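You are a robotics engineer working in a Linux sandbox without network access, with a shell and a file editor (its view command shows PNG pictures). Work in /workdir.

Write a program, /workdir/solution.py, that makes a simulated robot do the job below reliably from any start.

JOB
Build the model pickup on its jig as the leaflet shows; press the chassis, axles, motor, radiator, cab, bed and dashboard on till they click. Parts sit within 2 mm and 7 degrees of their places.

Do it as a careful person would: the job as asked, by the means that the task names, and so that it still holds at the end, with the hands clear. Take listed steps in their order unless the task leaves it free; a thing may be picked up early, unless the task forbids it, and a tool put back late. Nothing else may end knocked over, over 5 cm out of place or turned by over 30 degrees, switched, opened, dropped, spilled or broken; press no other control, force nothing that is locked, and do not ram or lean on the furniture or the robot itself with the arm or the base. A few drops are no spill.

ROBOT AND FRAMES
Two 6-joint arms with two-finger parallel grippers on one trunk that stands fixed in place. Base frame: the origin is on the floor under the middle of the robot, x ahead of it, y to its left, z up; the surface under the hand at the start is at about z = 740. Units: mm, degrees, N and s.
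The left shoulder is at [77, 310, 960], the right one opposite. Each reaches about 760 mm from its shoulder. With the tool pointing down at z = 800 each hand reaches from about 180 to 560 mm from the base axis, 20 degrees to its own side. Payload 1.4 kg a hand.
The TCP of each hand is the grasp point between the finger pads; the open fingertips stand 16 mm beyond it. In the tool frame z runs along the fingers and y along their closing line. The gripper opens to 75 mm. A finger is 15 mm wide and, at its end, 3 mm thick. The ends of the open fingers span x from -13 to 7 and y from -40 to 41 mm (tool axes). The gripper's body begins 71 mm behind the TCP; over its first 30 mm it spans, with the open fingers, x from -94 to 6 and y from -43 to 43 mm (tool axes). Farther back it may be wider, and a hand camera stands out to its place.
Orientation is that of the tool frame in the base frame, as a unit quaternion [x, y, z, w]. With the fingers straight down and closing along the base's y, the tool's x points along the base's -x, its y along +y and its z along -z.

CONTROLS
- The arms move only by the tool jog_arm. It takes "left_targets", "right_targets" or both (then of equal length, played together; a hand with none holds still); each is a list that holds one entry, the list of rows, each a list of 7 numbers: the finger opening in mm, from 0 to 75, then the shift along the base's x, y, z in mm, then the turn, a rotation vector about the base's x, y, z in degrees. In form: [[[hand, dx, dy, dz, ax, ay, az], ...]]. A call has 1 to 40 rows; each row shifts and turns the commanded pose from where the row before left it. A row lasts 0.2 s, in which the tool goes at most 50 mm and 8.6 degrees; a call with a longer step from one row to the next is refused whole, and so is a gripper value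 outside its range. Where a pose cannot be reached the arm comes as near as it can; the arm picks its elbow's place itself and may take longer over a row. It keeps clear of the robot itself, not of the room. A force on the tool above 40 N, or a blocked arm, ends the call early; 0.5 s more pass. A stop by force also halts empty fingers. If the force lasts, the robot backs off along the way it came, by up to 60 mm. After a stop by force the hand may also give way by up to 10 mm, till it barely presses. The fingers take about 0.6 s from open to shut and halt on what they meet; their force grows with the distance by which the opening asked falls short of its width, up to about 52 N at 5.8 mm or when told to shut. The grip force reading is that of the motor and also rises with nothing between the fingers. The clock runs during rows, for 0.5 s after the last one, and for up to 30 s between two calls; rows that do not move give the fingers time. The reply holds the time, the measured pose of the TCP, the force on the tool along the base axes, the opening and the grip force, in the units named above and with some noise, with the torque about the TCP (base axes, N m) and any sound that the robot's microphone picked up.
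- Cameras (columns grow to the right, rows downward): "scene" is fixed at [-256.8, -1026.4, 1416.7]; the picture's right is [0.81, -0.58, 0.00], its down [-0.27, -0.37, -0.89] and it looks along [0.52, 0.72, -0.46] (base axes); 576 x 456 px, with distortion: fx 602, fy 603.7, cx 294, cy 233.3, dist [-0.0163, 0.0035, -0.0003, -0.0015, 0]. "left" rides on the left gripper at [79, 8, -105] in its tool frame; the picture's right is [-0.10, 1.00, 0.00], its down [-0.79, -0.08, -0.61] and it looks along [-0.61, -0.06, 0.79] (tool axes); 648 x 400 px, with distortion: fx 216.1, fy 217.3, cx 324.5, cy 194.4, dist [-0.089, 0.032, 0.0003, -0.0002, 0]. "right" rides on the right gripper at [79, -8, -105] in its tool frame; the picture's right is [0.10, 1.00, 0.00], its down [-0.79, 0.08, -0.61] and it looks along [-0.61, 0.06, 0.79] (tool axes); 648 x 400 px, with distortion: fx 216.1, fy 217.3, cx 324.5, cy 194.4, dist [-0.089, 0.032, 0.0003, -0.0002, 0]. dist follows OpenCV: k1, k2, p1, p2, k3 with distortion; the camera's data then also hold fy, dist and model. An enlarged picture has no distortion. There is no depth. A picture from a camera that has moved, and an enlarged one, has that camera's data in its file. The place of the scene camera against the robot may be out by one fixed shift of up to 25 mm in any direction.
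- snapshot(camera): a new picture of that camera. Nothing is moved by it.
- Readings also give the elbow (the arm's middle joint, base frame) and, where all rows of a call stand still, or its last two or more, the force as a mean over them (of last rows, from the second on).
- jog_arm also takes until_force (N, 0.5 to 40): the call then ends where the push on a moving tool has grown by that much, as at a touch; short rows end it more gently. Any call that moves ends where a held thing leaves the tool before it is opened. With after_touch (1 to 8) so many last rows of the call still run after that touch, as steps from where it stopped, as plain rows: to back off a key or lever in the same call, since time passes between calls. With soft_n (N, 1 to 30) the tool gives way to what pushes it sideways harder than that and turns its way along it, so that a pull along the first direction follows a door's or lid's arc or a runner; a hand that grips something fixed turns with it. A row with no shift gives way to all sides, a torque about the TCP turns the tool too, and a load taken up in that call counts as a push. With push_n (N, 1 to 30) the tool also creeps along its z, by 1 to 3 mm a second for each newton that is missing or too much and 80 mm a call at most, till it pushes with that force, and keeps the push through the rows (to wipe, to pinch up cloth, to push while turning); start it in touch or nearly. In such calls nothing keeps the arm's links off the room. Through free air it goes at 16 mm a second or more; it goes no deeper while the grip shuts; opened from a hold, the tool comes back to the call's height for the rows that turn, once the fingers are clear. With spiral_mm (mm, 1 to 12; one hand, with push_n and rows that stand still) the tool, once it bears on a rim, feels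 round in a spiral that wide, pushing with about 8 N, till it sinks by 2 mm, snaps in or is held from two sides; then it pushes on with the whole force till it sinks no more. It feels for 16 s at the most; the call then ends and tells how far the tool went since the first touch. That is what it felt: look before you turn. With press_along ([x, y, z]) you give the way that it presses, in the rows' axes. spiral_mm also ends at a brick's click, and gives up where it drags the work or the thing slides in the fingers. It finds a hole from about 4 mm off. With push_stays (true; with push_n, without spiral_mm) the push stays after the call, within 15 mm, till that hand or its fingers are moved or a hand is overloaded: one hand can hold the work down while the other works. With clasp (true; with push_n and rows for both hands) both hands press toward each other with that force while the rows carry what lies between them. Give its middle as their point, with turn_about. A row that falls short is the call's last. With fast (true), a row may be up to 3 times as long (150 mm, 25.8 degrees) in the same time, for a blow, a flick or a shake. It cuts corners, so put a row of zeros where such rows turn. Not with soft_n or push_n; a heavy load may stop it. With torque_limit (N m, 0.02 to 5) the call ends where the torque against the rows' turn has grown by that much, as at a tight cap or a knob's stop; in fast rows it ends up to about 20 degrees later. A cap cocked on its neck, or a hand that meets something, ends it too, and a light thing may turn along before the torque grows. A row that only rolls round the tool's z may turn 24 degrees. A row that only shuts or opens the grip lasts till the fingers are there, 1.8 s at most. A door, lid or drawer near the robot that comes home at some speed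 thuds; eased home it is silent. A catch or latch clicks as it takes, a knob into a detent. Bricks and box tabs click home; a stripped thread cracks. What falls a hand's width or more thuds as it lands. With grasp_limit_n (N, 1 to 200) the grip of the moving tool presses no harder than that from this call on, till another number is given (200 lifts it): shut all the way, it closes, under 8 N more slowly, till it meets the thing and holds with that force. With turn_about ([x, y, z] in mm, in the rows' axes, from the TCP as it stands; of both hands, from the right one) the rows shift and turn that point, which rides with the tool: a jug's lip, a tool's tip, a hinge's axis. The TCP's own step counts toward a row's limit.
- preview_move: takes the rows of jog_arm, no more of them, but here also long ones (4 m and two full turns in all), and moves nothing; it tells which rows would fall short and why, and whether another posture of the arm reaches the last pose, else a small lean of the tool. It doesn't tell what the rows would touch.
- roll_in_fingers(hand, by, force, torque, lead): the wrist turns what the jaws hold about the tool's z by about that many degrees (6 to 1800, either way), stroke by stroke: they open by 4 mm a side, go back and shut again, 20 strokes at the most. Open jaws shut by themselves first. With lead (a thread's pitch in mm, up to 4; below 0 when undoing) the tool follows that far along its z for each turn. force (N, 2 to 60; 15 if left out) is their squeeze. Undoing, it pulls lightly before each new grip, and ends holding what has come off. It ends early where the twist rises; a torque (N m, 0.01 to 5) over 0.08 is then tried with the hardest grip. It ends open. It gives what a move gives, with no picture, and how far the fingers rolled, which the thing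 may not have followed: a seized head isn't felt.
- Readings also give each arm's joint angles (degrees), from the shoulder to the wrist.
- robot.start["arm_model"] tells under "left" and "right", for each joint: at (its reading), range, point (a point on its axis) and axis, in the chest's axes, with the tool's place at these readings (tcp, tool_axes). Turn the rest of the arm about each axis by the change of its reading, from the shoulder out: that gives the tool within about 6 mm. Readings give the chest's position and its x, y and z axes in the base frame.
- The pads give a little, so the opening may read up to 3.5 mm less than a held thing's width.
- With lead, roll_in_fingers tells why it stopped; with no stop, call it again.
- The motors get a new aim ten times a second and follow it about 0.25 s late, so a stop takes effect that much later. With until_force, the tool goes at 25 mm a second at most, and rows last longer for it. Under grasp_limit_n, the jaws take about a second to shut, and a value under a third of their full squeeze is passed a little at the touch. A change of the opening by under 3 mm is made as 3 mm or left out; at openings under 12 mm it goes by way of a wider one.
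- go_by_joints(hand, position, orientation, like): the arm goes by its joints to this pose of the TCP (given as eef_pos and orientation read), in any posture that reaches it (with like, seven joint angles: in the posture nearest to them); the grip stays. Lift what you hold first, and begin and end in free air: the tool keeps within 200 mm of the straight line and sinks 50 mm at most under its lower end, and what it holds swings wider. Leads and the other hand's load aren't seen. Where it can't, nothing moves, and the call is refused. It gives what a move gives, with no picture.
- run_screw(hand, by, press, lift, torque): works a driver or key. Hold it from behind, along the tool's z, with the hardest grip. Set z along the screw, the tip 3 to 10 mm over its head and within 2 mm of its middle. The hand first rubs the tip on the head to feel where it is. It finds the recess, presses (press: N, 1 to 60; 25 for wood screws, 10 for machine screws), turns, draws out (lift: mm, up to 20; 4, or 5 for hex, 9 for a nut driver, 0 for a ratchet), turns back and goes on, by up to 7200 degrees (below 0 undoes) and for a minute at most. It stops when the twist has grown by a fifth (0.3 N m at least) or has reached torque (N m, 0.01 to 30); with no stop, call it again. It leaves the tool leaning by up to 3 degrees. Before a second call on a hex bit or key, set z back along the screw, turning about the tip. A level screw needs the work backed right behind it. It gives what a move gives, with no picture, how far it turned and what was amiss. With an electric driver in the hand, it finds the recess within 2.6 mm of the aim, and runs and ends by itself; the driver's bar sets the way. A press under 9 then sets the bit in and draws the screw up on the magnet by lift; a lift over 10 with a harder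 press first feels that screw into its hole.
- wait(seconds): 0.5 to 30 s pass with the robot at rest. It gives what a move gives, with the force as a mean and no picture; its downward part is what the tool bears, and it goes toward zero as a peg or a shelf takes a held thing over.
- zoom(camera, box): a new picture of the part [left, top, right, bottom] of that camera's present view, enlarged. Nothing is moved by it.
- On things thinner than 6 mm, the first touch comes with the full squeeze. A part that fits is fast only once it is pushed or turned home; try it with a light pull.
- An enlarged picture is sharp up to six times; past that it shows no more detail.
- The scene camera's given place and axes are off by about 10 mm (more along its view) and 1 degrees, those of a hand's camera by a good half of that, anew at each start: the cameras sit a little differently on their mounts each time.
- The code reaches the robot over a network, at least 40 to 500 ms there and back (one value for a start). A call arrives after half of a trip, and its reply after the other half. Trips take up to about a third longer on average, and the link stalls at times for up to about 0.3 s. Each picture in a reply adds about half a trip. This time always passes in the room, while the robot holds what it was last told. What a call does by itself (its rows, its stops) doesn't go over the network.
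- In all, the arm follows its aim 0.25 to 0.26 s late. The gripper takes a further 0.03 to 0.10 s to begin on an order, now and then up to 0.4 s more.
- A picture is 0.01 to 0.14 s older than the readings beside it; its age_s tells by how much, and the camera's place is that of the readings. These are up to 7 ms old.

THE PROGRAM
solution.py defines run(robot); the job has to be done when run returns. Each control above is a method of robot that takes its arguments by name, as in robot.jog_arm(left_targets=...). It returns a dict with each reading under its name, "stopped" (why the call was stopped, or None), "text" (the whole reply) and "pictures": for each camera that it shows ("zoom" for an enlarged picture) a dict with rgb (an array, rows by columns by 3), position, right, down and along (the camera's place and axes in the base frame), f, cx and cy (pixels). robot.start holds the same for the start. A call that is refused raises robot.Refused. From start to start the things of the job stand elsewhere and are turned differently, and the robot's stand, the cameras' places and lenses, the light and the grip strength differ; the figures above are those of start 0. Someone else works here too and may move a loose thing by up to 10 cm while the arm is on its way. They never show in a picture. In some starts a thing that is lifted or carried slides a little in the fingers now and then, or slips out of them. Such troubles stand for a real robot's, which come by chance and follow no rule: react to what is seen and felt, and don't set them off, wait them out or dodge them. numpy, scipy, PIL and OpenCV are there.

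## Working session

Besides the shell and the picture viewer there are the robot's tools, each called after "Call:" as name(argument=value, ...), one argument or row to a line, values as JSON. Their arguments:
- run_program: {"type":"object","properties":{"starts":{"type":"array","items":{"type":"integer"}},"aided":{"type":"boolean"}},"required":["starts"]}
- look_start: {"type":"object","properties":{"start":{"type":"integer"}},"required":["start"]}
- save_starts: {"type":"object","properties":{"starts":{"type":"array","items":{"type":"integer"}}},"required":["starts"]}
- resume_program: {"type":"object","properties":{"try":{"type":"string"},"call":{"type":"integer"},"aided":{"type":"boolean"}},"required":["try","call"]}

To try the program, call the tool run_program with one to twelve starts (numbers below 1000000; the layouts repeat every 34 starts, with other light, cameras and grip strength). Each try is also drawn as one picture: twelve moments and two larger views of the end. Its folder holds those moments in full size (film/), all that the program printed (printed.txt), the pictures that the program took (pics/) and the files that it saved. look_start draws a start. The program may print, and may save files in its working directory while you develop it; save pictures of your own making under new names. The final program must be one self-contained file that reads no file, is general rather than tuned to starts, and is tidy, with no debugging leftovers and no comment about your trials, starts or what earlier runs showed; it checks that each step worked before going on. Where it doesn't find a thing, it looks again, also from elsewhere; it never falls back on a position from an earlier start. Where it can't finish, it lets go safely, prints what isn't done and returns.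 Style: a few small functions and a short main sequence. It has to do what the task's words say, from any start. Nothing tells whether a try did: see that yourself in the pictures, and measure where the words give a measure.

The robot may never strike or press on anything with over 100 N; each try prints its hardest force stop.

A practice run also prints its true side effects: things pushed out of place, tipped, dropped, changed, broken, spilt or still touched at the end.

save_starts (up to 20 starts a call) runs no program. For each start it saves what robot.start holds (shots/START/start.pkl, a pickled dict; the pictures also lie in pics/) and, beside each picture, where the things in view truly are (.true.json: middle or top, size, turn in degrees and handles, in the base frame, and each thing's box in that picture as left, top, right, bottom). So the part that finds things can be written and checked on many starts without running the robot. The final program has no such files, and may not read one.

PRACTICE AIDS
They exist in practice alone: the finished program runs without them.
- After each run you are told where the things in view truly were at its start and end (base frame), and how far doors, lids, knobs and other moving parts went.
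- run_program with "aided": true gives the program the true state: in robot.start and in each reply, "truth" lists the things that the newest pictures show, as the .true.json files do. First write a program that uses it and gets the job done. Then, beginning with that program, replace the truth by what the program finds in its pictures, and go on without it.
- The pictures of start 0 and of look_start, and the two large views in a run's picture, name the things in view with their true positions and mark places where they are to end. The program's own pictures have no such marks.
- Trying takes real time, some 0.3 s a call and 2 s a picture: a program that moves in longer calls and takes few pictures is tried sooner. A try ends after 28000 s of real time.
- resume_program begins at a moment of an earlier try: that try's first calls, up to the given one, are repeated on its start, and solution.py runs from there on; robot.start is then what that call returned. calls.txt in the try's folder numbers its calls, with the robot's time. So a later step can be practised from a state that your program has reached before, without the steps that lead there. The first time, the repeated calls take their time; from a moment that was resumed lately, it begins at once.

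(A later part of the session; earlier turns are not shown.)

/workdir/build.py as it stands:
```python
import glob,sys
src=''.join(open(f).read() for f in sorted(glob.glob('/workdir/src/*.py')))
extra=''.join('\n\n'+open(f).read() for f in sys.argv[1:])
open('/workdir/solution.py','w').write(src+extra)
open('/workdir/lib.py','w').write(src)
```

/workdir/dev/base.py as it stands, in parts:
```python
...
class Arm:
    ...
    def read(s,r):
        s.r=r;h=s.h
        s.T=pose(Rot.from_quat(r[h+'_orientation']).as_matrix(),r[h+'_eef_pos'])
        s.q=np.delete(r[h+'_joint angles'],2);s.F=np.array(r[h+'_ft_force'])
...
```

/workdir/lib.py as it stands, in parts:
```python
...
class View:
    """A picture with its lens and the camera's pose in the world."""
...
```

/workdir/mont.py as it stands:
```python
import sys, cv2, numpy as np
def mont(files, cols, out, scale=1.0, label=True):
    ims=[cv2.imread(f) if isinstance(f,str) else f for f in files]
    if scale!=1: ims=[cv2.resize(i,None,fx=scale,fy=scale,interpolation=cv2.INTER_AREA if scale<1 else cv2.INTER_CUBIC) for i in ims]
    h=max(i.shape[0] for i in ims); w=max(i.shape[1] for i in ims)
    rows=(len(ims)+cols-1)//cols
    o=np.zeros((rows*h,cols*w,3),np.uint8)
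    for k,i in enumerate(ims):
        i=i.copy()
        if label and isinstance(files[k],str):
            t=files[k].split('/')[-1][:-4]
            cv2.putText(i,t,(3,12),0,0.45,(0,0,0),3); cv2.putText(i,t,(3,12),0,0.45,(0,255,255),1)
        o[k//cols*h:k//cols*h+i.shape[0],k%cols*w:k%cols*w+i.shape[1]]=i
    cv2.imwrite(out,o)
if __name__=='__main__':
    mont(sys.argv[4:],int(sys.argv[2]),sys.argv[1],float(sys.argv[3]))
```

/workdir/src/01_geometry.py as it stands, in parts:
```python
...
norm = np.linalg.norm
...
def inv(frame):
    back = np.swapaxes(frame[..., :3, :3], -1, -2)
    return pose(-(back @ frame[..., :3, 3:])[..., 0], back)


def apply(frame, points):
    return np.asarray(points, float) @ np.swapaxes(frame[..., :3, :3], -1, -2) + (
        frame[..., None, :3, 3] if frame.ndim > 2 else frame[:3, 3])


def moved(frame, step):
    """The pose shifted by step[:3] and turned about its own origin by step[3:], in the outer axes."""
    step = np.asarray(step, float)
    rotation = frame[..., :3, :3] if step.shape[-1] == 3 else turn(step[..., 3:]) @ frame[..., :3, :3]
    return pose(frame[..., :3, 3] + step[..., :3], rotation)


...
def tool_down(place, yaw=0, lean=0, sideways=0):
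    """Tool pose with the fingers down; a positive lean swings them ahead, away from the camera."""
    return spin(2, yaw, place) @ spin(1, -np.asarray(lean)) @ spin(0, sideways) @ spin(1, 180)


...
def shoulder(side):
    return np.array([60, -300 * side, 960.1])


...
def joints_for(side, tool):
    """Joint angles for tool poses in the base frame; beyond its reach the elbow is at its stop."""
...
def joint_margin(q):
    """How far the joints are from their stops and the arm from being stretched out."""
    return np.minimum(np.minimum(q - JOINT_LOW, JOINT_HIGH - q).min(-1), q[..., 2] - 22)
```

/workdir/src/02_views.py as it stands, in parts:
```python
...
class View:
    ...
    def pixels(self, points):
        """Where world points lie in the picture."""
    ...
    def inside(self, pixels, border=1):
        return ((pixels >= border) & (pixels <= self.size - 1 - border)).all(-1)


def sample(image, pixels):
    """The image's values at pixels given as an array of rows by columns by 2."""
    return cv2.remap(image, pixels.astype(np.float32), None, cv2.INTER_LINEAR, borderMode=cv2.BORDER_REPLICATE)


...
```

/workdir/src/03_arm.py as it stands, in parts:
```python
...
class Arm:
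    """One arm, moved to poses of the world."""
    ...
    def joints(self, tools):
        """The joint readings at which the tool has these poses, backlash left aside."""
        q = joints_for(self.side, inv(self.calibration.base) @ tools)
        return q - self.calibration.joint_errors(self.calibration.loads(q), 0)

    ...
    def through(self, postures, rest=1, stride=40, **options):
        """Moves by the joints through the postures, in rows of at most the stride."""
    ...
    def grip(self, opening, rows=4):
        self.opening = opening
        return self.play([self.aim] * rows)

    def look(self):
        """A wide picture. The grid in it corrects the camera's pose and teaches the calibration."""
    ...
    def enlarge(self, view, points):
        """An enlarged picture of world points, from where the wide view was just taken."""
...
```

View /workdir/m.png

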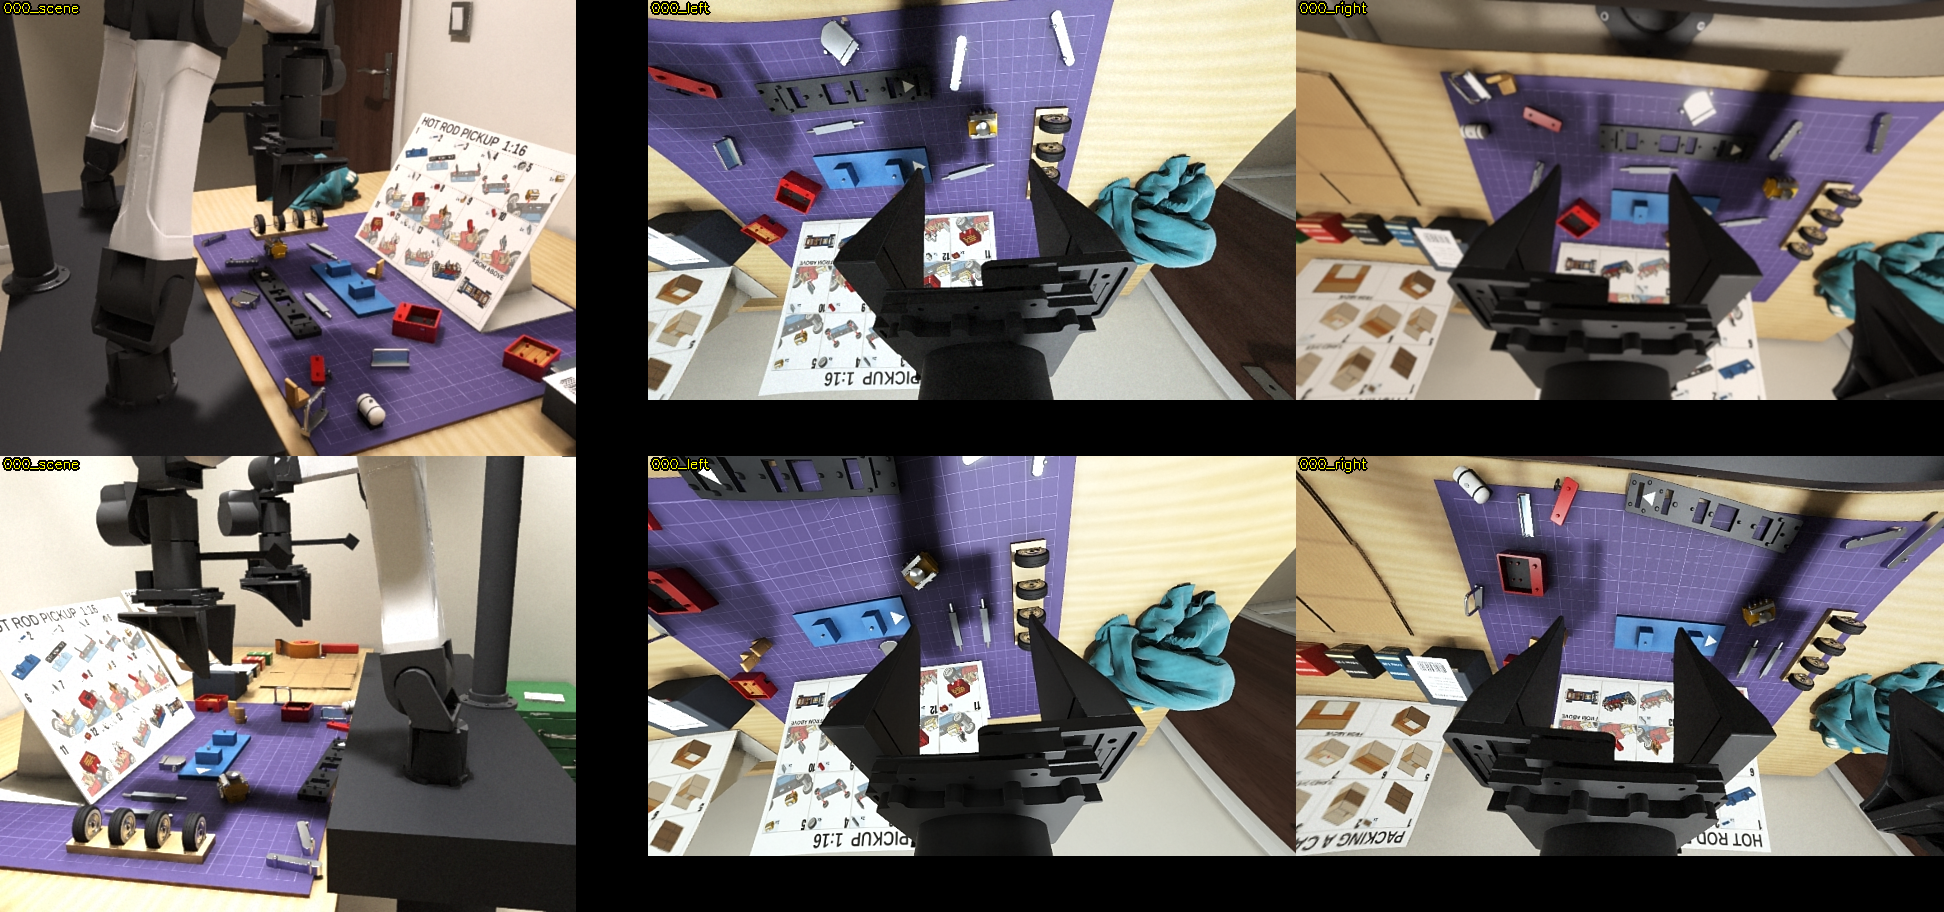

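```bash
cd /workdir && cat > dev/common.py <<'E'
import pickle,time
np.set_printoptions(precision=2,suppress=True,linewidth=200)
SURVEY=[(310,200,970,0,-5,0),(330,330,940,50,-5,0),(300,120,930,-50,-5,15),(380,220,920,0,15,-20),(350,80,900,100,0,0),(330,60,900,-60,20,0),(330,200,880,90,20,15),(360,150,900,0,-15,20)]
def park(a): a.through([joints_for(a.side,tool_down((250,-430*a.side,1000),0,0))])
def up(a,h=170):
    T=a.tool
    if T[2,3]<h-5: a.through([a.joints(moved(T,(0,0,h-T[2,3])))],rest=0)
def calibrate(a,truths=None):
    s=a.side;V=[]
    for (x,y,z,yaw,lean,sw) in SURVEY:
        a.through([joints_for(s,tool_down((x,-y*s,z),yaw*s,lean,sw*s))]);V.append(a.look())
    return V
def vantage(a,p,az,lean,dist=170,upangle=20,sw=0):
    T=tool_down((0,0,0),az,lean,sw);C=T@a.calibration.mount
    ray=C[:3,:3]@np.array([0,-np.sin(np.radians(upangle)),np.cos(np.radians(upangle))])
    T[:3,3]=np.asarray(p,float)-ray*dist-C[:3,3]
    return T
HANDPTS=np.array([(x,y,z) for x,z in ((7,16),(-13,16),(-94,-71),(6,-71),(-94,-101),(-44,-166),(-100,-200),(-10,-200),(90,-105)) for y in ((-40,40) if z>0 else (-70,70) if z>-102 else (-35,35))])
def safe(a,T,low=48):
    P=apply(T,HANDPTS);B=apply(inv(a.calibration.base),P)
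    q=a.joints(T)
    return P[:,2].min()>low and not ((P[:,0]>320+0.3*P[:,2])&(abs(P[:,1])<240)).any() and not ((B[:,0]<175)&(B[:,2]<900)).any() and joint_margin(q)>4 and not ((P[:,1]<-340)&(P[:,0]>300)&(P[:,2]<110)).any()
class Spy:
    """keeps the truth lists of the replies"""
    def __init__(s,robot): s.r=robot;s.start=robot.start;s.truth=list(robot.start.get('truth',[]));s.Refused=robot.Refused
    def __getattr__(s,k):
        f=getattr(s.r,k)
        def g(*a,**kw):
            r=f(*a,**kw)
            if k in('snapshot','zoom'):
                for t in r.get('truth',[]):
                    s.truth=[u for u in s.truth if not(u['name']==t['name'] and norm(np.subtract(u['centre'],t['centre']))<12)]+[t]
            return r
        return g
def dump(v): return dict(v.__dict__)
E
cat > dev/x2.py <<'E'
def run(robot):
    robot=Spy(robot)
    R=Arm(robot,'right');L=Arm(robot,'left');log=[]
    park(R);park(L)
    for a in (R,L):
        for v in calibrate(a): log.append(dict(tag='survey',arm=a.name,wide=dump(v)))
        park(a)
    off=(R.calibration.base[:3,3]+L.calibration.base[:3,3])/2
    things=[(t['name'].split()[-1],np.array(t['centre'])+off,max(t['size']),t) for t in robot.truth]
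    print([(t[0],t[1].round(),t[3]['size'],t[3]['yaw']) for t in things])
    todo=[]
    for n,p,sz,t in things:
        if n=='chassis':
            d=np.array([np.cos(np.radians(t['yaw'])),np.sin(np.radians(t['yaw'])),0])
            todo+=[('chassis%d'%k,p+d*k*85,95) for k in(-1,0,1)]
        elif n=='jig': continue
        elif sz<120 and (n not in('wheel',) or sum(x[0]=='wheel' for x in todo)<1): todo.append((n,p,sz))
    todo+=[('jigR',np.array([215,-55,15.]),100),('jigF',np.array([215,55,15.]),100)]
    for a in (L,R):
        for n,p,sz in todo:
            if (p[1]>-20)!=(a is L): continue
            cands=[(az,lean,sw) for az,lean,sw in[(-110,35,0),(-80,0,0),(-75,45,0),(-40,30,0),(0,45,0),(0,-10,0),(0,-35,0),(40,30,0),(75,45,0),(80,0,0),(110,35,0),(135,35,0),(-135,35,0),(90,0,40),(-90,0,-40),(90,0,-40),(-90,0,40)]]
            good=[]
            for az,lean,sw in cands:
                for dist in(150,175,200):
                    T=vantage(a,p,az,lean,dist,20,sw)
                    if safe(a,T): good.append((a.joints(T)[5],T));break
            good.sort(key=lambda g:g[0])
            for _,T in good:
                up(a,120);a.through([a.joints(moved(T,(0,0,max(0,120-T[2,3])))),a.joints(T)],rest=2)
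                v=a.look();r=sz*0.55+6
                z=a.enlarge(v,p+np.r_[np.eye(3),-np.eye(3)]*[r,r,min(r,28)])
                log.append(dict(tag=n,arm=a.name,p=p,wide=dump(v),zoom=dump(z),tool=a.tool))
            print(n,len(good),end='; ')
        up(a,200);park(a)
    pickle.dump((log,things),open('log.pkl','wb'))
E
python3 build.py dev/common.py dev/x2.py
```

```text
(no output)
```

Call:
run_program(
  starts=[16,11],
  aided=true,
)

```text
start 16: the program ran to its end; ended at 674 s after 421 calls; force stops 0; side effects: none; picture: runs/008_start16/film.png
truly, at the start (base frame, mm): chrome truck bumper middle [212.0, 327.0, 754.0], turned -99.0 degrees; whitewall wheel middle [334.0, 311.0, 773.0], turned -90.0 degrees; whitewall wheel middle [380.0, 311.0, 773.0], turned -90.0 degrees; chrome truck bumper middle [208.0, 268.0, 754.0], turned 17.0 degrees; whitewall wheel middle [426.0, 311.0, 773.0], turned -90.0 degrees; whitewall wheel middle [472.0, 311.0, 773.0], turned -90.0 degrees; tan bucket seat middle [417.0, -193.0, 763.0], turned 95.0 degrees; tan bucket seat middle [444.0, -244.0, 763.0], turned 74.0 degrees; chrome windshield middle [222.0, -225.0, 761.0], turned 89.0 degrees; chrome roll bar middle [353.0, -335.0, 769.0], turned -107.0 degrees; white fuel tank middle [191.0, -288.0, 760.0], turned -46.0 degrees; black chassis middle [201.0, 35.0, 754.0], turned 83.0 degrees; gray axle middle [443.0, 185.0, 751.0], turned -90.0 degrees; gray axle middle [443.0, 237.0, 751.0], turned -90.0 degrees; yellow truck motor middle [332.0, 154.0, 765.0], turned 120.0 degrees; chrome radiator shell middle [466.0, 58.0, 753.0], turned -171.0 degrees
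truly, at the end (base frame, mm): chrome truck bumper middle [212.0, 327.0, 754.0], turned -99.0 degrees; whitewall wheel middle [334.0, 311.0, 773.0], turned -90.0 degrees; whitewall wheel middle [380.0, 311.0, 773.0], turned -90.0 degrees; chrome truck bumper middle [208.0, 268.0, 754.0], turned 17.0 degrees; whitewall wheel middle [426.0, 311.0, 773.0], turned -90.0 degrees; whitewall wheel middle [472.0, 311.0, 773.0], turned -90.0 degrees; tan bucket seat middle [417.0, -193.0, 763.0], turned 95.0 degrees; tan bucket seat middle [444.0, -244.0, 763.0], turned 74.0 degrees; chrome windshield middle [222.0, -225.0, 761.0], turned 89.0 degrees; chrome roll bar middle [353.0, -335.0, 769.0], turned -107.0 degrees; white fuel tank middle [191.0, -288.0, 760.0], turned -46.0 degrees; black chassis middle [201.0, 35.0, 754.0], turned 83.0 degrees; gray axle middle [443.0, 185.0, 751.0], turned -90.0 degrees; gray axle middle [443.0, 237.0, 751.0], turned -90.0 degrees; yellow truck motor middle [332.0, 154.0, 765.0], turned 120.0 degrees; chrome radiator shell middle [466.0, 58.0, 753.0], turned -171.0 degrees
[('bumper', array([ 47., 312.,   3.]), [15.0, 66.0, 16.0], -99.0), ('wheel', array([169., 296.,  22.]), [46.0, 46.0, 16.0], -90.0), ('wheel', array([215., 296.,  22.]), [46.0, 46.0, 16.0], -90.0), ('bumper', array([ 43., 253.,   3.]), [15.0, 66.0, 16.0], 17.0), ('wheel', array([261., 296.,  22.]), [46.0, 46.0, 16.0], -90.0), ('wheel', array([307., 296.,  22.]), [46.0, 46.0, 16.0], -90.0), ('seat', array([ 252., -208.,   12.]), [25.0, 22.0, 35.0], 95.0), ('seat', array([ 279., -259.,   12.]), [25.0, 22.0, 35.0], 74.0), ('windshield', array([  57., -240.,   10.]), [12.0, 54.0, 30.0], 89.0), ('bar', array([ 188., -350.,   18.]), [14.0, 47.0, 47.0], -107.0), ('tank', array([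  26., -303.,    9.]), [21.0, 38.0, 28.0], -46.0), ('chassis', array([36., 20.,  3.]), [246.0, 44.0, 16.0], 83.0), ('axle', array([278., 170.,   0.]), [12.0, 100.0, 10.0], -90.0), ('axle', array([278., 222.,   0.]), [12.0, 100.0, 10.0], -90.0), ('motor', array([167., 139.,  14.]), [44.0, 45.0, 38.0], 120.0), ('shell', array([301.,  43.,   2.]), [14.0, 55.0, 41.0], -171.0)]
bumper 3; wheel 8; bumper 3; chassis0 4; chassis1 4; axle 6; axle 7; motor 8; shell 4; jigF 9; seat 8; seat 7; windshield 4; bar 8; tank 2; chassis-1 2; jigR 9;

start 11: the program ran to its end; ended at 604 s after 486 calls; force stops 0; side effects: none; picture: runs/008_start11/film.png
truly, at the start (base frame, mm): chrome truck bumper middle [282.0, 311.0, 754.0], turned 118.0 degrees; whitewall wheel middle [384.0, 311.0, 773.0], turned -90.0 degrees; whitewall wheel middle [430.0, 311.0, 773.0], turned -90.0 degrees; chrome truck bumper middle [302.0, 177.0, 754.0], turned -106.0 degrees; whitewall wheel middle [476.0, 311.0, 773.0], turned -90.0 degrees; whitewall wheel middle [522.0, 311.0, 773.0], turned -90.0 degrees; tan bucket seat middle [249.0, -246.0, 763.0], turned -165.0 degrees; tan bucket seat middle [521.0, 39.0, 763.0], turned -59.0 degrees; chrome windshield middle [398.0, -224.0, 761.0], turned -111.0 degrees; chrome roll bar middle [254.0, -293.0, 769.0], turned 125.0 degrees; white fuel tank middle [319.0, -311.0, 760.0], turned 2.0 degrees; black chassis middle [323.0, 10.0, 754.0], turned -90.0 degrees; gray axle middle [372.0, -28.0, 751.0], turned -176.0 degrees; gray axle middle [472.0, 175.0, 751.0], turned 14.0 degrees; yellow truck motor middle [383.0, 205.0, 765.0], turned -90.0 degrees; chrome radiator shell middle [264.0, 28.0, 753.0], turned -141.0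 degrees
truly, at the end (base frame, mm): chrome truck bumper middle [282.0, 311.0, 754.0], turned 118.0 degrees; whitewall wheel middle [384.0, 311.0, 773.0], turned -90.0 degrees; whitewall wheel middle [430.0, 311.0, 773.0], turned -90.0 degrees; chrome truck bumper middle [302.0, 177.0, 754.0], turned -106.0 degrees; whitewall wheel middle [476.0, 311.0, 773.0], turned -90.0 degrees; whitewall wheel middle [522.0, 311.0, 773.0], turned -90.0 degrees; tan bucket seat middle [249.0, -246.0, 763.0], turned -165.0 degrees; tan bucket seat middle [521.0, 39.0, 763.0], turned -59.0 degrees; chrome windshield middle [398.0, -224.0, 761.0], turned -111.0 degrees; chrome roll bar middle [254.0, -293.0, 769.0], turned 125.0 degrees; white fuel tank middle [319.0, -311.0, 760.0], turned 2.0 degrees; black chassis middle [323.0, 10.0, 754.0], turned -90.0 degrees; gray axle middle [372.0, -28.0, 751.0], turned -176.0 degrees; gray axle middle [472.0, 175.0, 751.0], turned 14.0 degrees; yellow truck motor middle [383.0, 205.0, 765.0], turned -90.0 degrees; chrome radiator shell middle [264.0, 28.0, 753.0], turned -141.0 degrees
[('bumper', array([ 63., 298.,   4.]), [15.0, 66.0, 16.0], 118.0), ('wheel', array([165., 298.,  23.]), [46.0, 46.0, 16.0], -90.0), ('wheel', array([211., 298.,  23.]), [46.0, 46.0, 16.0], -90.0), ('bumper', array([ 83., 164.,   4.]), [15.0, 66.0, 16.0], -106.0), ('wheel', array([257., 298.,  23.]), [46.0, 46.0, 16.0], -90.0), ('wheel', array([303., 298.,  23.]), [46.0, 46.0, 16.0], -90.0), ('seat', array([  30., -259.,   13.]), [25.0, 22.0, 35.0], -165.0), ('seat', array([302.,  26.,  13.]), [25.0, 22.0, 35.0], -59.0), ('windshield', array([ 179., -237.,   11.]), [12.0, 54.0, 30.0], -111.0), ('bar', array([  35., -306.,   19.]), [14.0, 47.0, 47.0], 125.0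), ('tank', array([ 100., -324.,   10.]), [21.0, 38.0, 28.0], 2.0), ('chassis', array([104.,  -3.,   4.]), [246.0, 44.0, 16.0], -90.0), ('axle', array([153., -41.,   1.]), [12.0, 100.0, 10.0], -176.0), ('axle', array([253., 162.,   1.]), [12.0, 100.0, 10.0], 14.0), ('motor', array([164., 192.,  15.]), [44.0, 45.0, 38.0], -90.0), ('shell', array([45., 15.,  3.]), [14.0, 55.0, 41.0], -141.0)]
bumper 4; wheel 8; bumper 7; seat 4; chassis-1 7; chassis0 7; axle 8; motor 9; shell 5; jigF 7; seat 3; windshield 8; bar 4; tank 7; chassis1 8; axle 9; jigR 7;
```

```bash
cd /workdir && cat > dev/v.py <<'E'
import sys,pickle; sys.path.insert(0,'/workdir')
from lib import *
from mont import mont
np.set_printoptions(precision=2,suppress=True,linewidth=200)
def undump(d):
    v=View.__new__(View);v.__dict__.update(d);return v
def load(run):
    L=pickle.load(open(f'/workdir/runs/{run}/log.pkl','rb'))
    log=L[0] if isinstance(L,tuple) else L
    for l in log:
        for k in('wide','zoom'):
            if k in l: l[k]=undump(l[k])
    return log
def bgr(v,flip=True):
    im=(v.rgb if hasattr(v,'rgb') else v)[...,::-1]
    return np.ascontiguousarray(im[::-1,::-1] if flip else im)
E
python3 - <<'E'
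import sys;sys.path.insert(0,'dev')
from v import *
L=load('008_start16')
mont([bgr(l['zoom']) for l in L if l['tag'] in('motor','wheel')],4,'m.png',0.75)
print(np.mean([l['wide'].sure for l in L]))
E
```

```text
1.0
```

View /workdir/m.png

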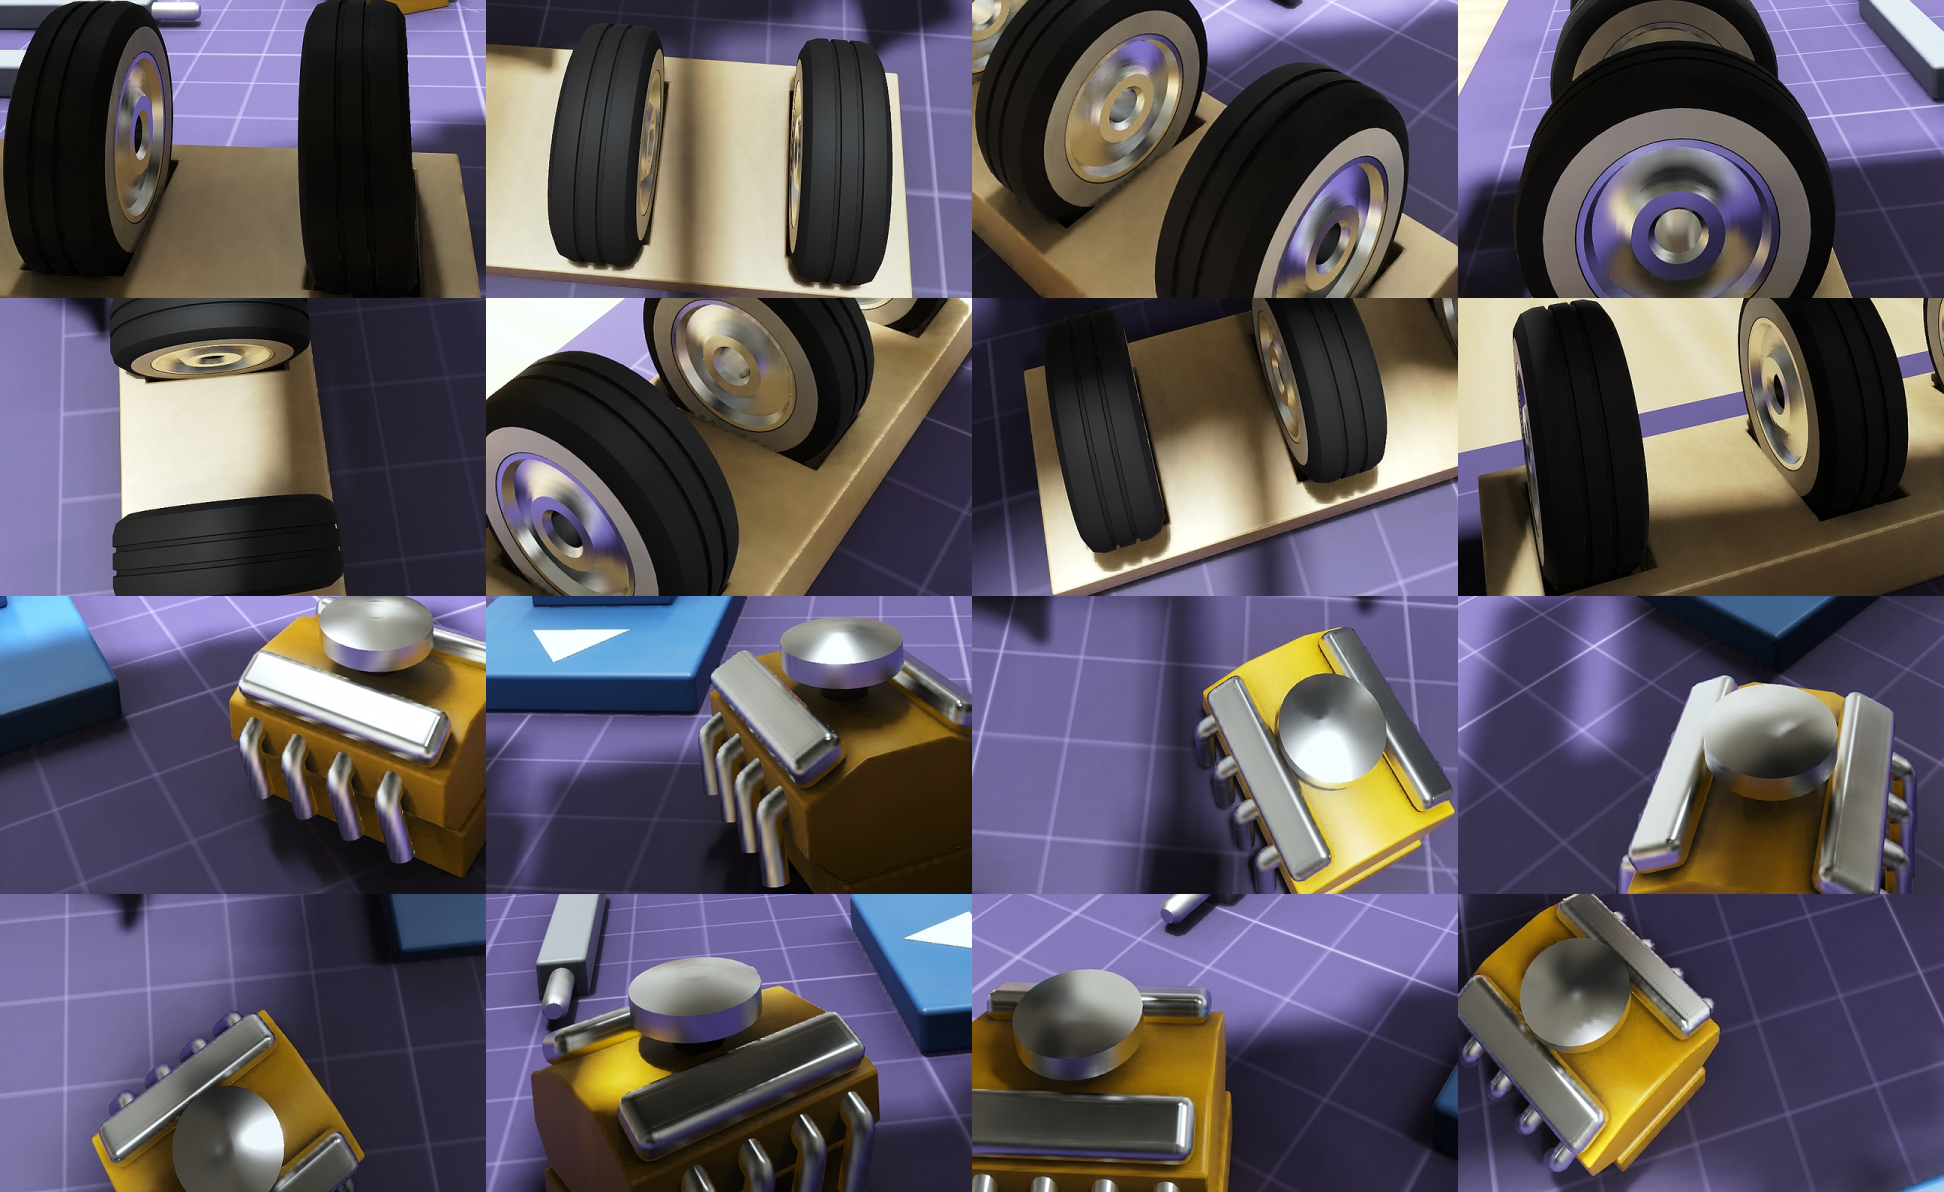

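```bash
cd /workdir && python3 - <<'E'
import sys;sys.path.insert(0,'dev')
from v import *
out=[]
for run in('008_start16','008_start11'):
    L=load(run)
    xs,ys=np.meshgrid(np.arange(420,-60,-1.),np.arange(420,-440,-1.),indexing='ij')
    P=np.stack([xs,ys,0*xs+10],-1);ims=[]
    for l in L:
        if l['tag']=='survey' and l['wide'].sure:
            v=l['wide'];px=v.pixels(P);im=sample(v.rgb,px).astype(np.float32)
            ok=v.inside(px)&((px[...,1]<170)|((abs(px[...,0]-324)>170)))
            im[~ok]=np.nan;ims.append(im)
    im=np.nan_to_num(np.nanmedian(ims,0)).astype(np.uint8)[...,::-1].copy()
    for x in range(0,500,100): cv2.putText(im,str(x),(0,420-x),0,.4,(0,255,0))
    for y in range(-400,500,100): cv2.putText(im,'|'+str(y),(420-y,470),0,.4,(0,255,0))
    out.append(im)
mont(out,2,'m.png')
E
```

```text
(no output)
```

View /workdir/m.png

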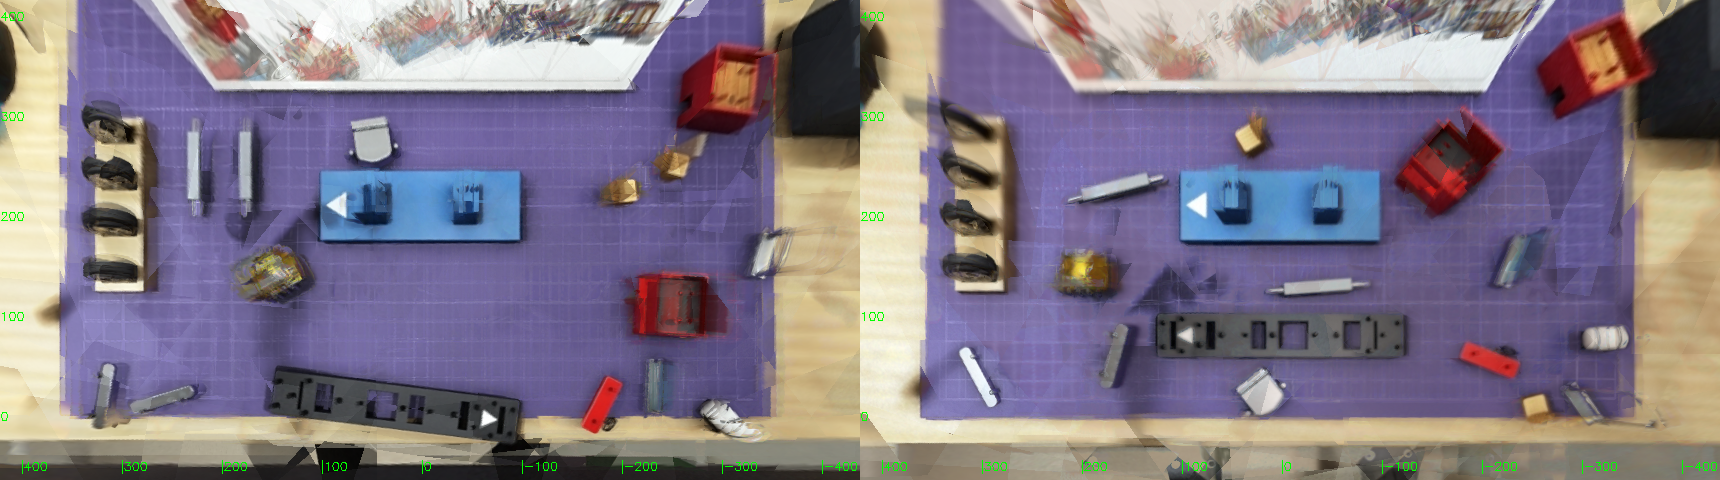

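```bash
cd /workdir && cat >> dev/common.py <<'E'
def world_offset(R,L):
    o=np.mean([apply(a.calibration.base,shoulder(a.side))-shoulder(a.side) for a in(R,L)],0)
    return np.array([np.round((o[0]+237)/50)*50-237,np.round((o[1]-90)/50)*50+90,-746])
E
python3 - <<'E'
s=open('/workdir/dev/x2.py').read()
s=s.replace("off=(R.calibration.base[:3,3]+L.calibration.base[:3,3])/2","off=world_offset(R,L);print(off)")
s=s.replace("    print([(t[0],t[1].round(),t[3]['size'],t[3]['yaw']) for t in things])\n","")
s=s.replace("todo+=[('jigR',np.array([215,-55,15.]),100),('jigF',np.array([215,55,15.]),100)]",
"""todo+=[('jigR',np.array([213,-55,15.]),100),('jigF',np.array([213,55,15.]),100)]
    todo+=[('cab',np.array([112,-243,18.]),85),('dash',np.array([15,-180,10.]),65)] if off[0]==-187 else [('cab',np.array([250,-160,18.]),85),('dash',np.array([58,-205,10.]),65),('bed',np.array([342,-303,18.]),85)]""")
s=s.replace("r=sz*0.55+6","r=sz*0.55+8")
s=s.replace("    pickle.dump((log","""    for op in(75,20):
        L.grip(op)
        for yaw in(-100,-50,0,50,100):
            G=tool_down((130,70,110),yaw);up(L,200);L.through([L.joints(moved(G,(0,0,40))),L.joints(G)],rest=2);lv=L.look()
            for az,lean in((90,55),(55,50)):
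                T=vantage(R,G[:3,3]+(0,0,35),az,lean,300,25)
                if not safe(R,T): print('unsafe',az);continue
                R.through([R.joints(T)],rest=2);v=R.look()
                z=R.enlarge(v,apply(L.tool,HANDPTS[:10]))
                log.append(dict(tag='hand',arm='right',wide=dump(v),zoom=dump(z),other=L.tool,gap=L.gap,own=dump(lv),mount=L.calibration.mount))
    pickle.dump((log""")
open('/workdir/dev/x2.py','w').write(s)
E
python3 build.py dev/common.py dev/x2.py; rm -rf runs/008*/pics runs/008*/film runs/007*/pics
```

```text
(no output)
```

Call:
run_program(
  starts=[16,11],
  aided=true,
)

```text
start 16: the program ran to its end; ended at 781 s after 500 calls; force stops 0; side effects: none; picture: runs/009_start16/film.png
truly, at the start (base frame, mm): chrome truck bumper middle [212.0, 327.0, 754.0], turned -99.0 degrees; whitewall wheel middle [334.0, 311.0, 773.0], turned -90.0 degrees; whitewall wheel middle [380.0, 311.0, 773.0], turned -90.0 degrees; chrome truck bumper middle [208.0, 268.0, 754.0], turned 17.0 degrees; whitewall wheel middle [426.0, 311.0, 773.0], turned -90.0 degrees; whitewall wheel middle [472.0, 311.0, 773.0], turned -90.0 degrees; tan bucket seat middle [417.0, -193.0, 763.0], turned 95.0 degrees; tan bucket seat middle [444.0, -244.0, 763.0], turned 74.0 degrees; chrome windshield middle [222.0, -225.0, 761.0], turned 89.0 degrees; chrome roll bar middle [353.0, -335.0, 769.0], turned -107.0 degrees; white fuel tank middle [191.0, -288.0, 760.0], turned -46.0 degrees; black chassis middle [201.0, 35.0, 754.0], turned 83.0 degrees; gray axle middle [443.0, 185.0, 751.0], turned -90.0 degrees; gray axle middle [443.0, 237.0, 751.0], turned -90.0 degrees; yellow truck motor middle [332.0, 154.0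, 765.0], turned 120.0 degrees; chrome radiator shell middle [466.0, 58.0, 753.0], turned -171.0 degrees
truly, at the end (base frame, mm): chrome truck bumper middle [212.0, 327.0, 754.0], turned -99.0 degrees; whitewall wheel middle [334.0, 311.0, 773.0], turned -90.0 degrees; whitewall wheel middle [380.0, 311.0, 773.0], turned -90.0 degrees; chrome truck bumper middle [208.0, 268.0, 754.0], turned 17.0 degrees; whitewall wheel middle [426.0, 311.0, 773.0], turned -90.0 degrees; whitewall wheel middle [472.0, 311.0, 773.0], turned -90.0 degrees; tan bucket seat middle [417.0, -193.0, 763.0], turned 95.0 degrees; tan bucket seat middle [444.0, -244.0, 763.0], turned 74.0 degrees; chrome windshield middle [222.0, -225.0, 761.0], turned 89.0 degrees; chrome roll bar middle [353.0, -335.0, 769.0], turned -107.0 degrees; white fuel tank middle [191.0, -288.0, 760.0], turned -46.0 degrees; black chassis middle [201.0, 35.0, 754.0], turned 83.0 degrees; gray axle middle [443.0, 185.0, 751.0], turned -90.0 degrees; gray axle middle [443.0, 237.0, 751.0], turned -90.0 degrees; yellow truck motor middle [332.0, 154.0, 765.0], turned 120.0 degrees; chrome radiator shell middle [466.0, 58.0, 753.0], turned -171.0 degrees
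[-187.  -10. -746.]
bumper 1; wheel 8; bumper 1; chassis0 2; chassis1 2; axle 7; axle 7; motor 7; shell 5; jigF 9; seat 8; seat 7; windshield 3; bar 8; tank 2; chassis-1 1; jigR 9; cab 4; dash 2;

start 11: the program ran to its end; ended at 761 s after 625 calls; force stops 0; side effects: none; picture: runs/009_start11/film.png
truly, at the start (base frame, mm): chrome truck bumper middle [282.0, 311.0, 754.0], turned 118.0 degrees; whitewall wheel middle [384.0, 311.0, 773.0], turned -90.0 degrees; whitewall wheel middle [430.0, 311.0, 773.0], turned -90.0 degrees; chrome truck bumper middle [302.0, 177.0, 754.0], turned -106.0 degrees; whitewall wheel middle [476.0, 311.0, 773.0], turned -90.0 degrees; whitewall wheel middle [522.0, 311.0, 773.0], turned -90.0 degrees; tan bucket seat middle [249.0, -246.0, 763.0], turned -165.0 degrees; tan bucket seat middle [521.0, 39.0, 763.0], turned -59.0 degrees; chrome windshield middle [398.0, -224.0, 761.0], turned -111.0 degrees; chrome roll bar middle [254.0, -293.0, 769.0], turned 125.0 degrees; white fuel tank middle [319.0, -311.0, 760.0], turned 2.0 degrees; black chassis middle [323.0, 10.0, 754.0], turned -90.0 degrees; gray axle middle [372.0, -28.0, 751.0], turned -176.0 degrees; gray axle middle [472.0, 175.0, 751.0], turned 14.0 degrees; yellow truck motor middle [383.0, 205.0, 765.0], turned -90.0 degrees; chrome radiator shell middle [264.0, 28.0, 753.0], turned -141.0 degrees
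truly, at the end (base frame, mm): chrome truck bumper middle [282.0, 311.0, 754.0], turned 118.0 degrees; whitewall wheel middle [384.0, 311.0, 773.0], turned -90.0 degrees; whitewall wheel middle [430.0, 311.0, 773.0], turned -90.0 degrees; chrome truck bumper middle [302.0, 177.0, 754.0], turned -106.0 degrees; whitewall wheel middle [476.0, 311.0, 773.0], turned -90.0 degrees; whitewall wheel middle [522.0, 311.0, 773.0], turned -90.0 degrees; tan bucket seat middle [249.0, -246.0, 763.0], turned -165.0 degrees; tan bucket seat middle [521.0, 39.0, 763.0], turned -59.0 degrees; chrome windshield middle [398.0, -224.0, 761.0], turned -111.0 degrees; chrome roll bar middle [254.0, -293.0, 769.0], turned 125.0 degrees; white fuel tank middle [371.0, -304.0, 760.0], turned 10.0 degrees; black chassis middle [323.0, 10.0, 754.0], turned -90.0 degrees; gray axle middle [372.0, -28.0, 751.0], turned -176.0 degrees; gray axle middle [472.0, 175.0, 751.0], turned 14.0 degrees; yellow truck motor middle [383.0, 205.0, 765.0], turned -90.0 degrees; chrome radiator shell middle [264.0, 28.0, 753.0], turned -141.0 degrees
[-237.  -10. -746.]
bumper 4; wheel 8; bumper 5; seat 4; chassis-1 7; chassis0 7; axle 8; motor 9; shell 5; jigF 7; seat 4; windshield 8; bar 4; tank 6; chassis1 7; axle 9; jigR 7; cab 8; dash 5; bed 2;
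```

```bash
cd /workdir && rm -rf runs/009*/pics runs/009*/film && python3 - <<'E'
import sys;sys.path.insert(0,'dev')
from v import *
L=load('009_start11')
E=[l for l in L if l['tag'].startswith('chassis')]
print([(l['tag'],l['arm']) for l in E])
mont([bgr(E[i]['zoom']) for i in (0,2,3,5,7,9,10,12,14,16,17,19)],3,'m.png',1.0)
E
```

```text
[('chassis-1', 'left'), ('chassis-1', 'left'), ('chassis-1', 'left'), ('chassis-1', 'left'), ('chassis-1', 'left'), ('chassis-1', 'left'), ('chassis-1', 'left'), ('chassis0', 'left'), ('chassis0', 'left'), ('chassis0', 'left'), ('chassis0', 'left'), ('chassis0', 'left'), ('chassis0', 'left'), ('chassis0', 'left'), ('chassis1', 'right'), ('chassis1', 'right'), ('chassis1', 'right'), ('chassis1', 'right'), ('chassis1', 'right'), ('chassis1', 'right'), ('chassis1', 'right')]
```

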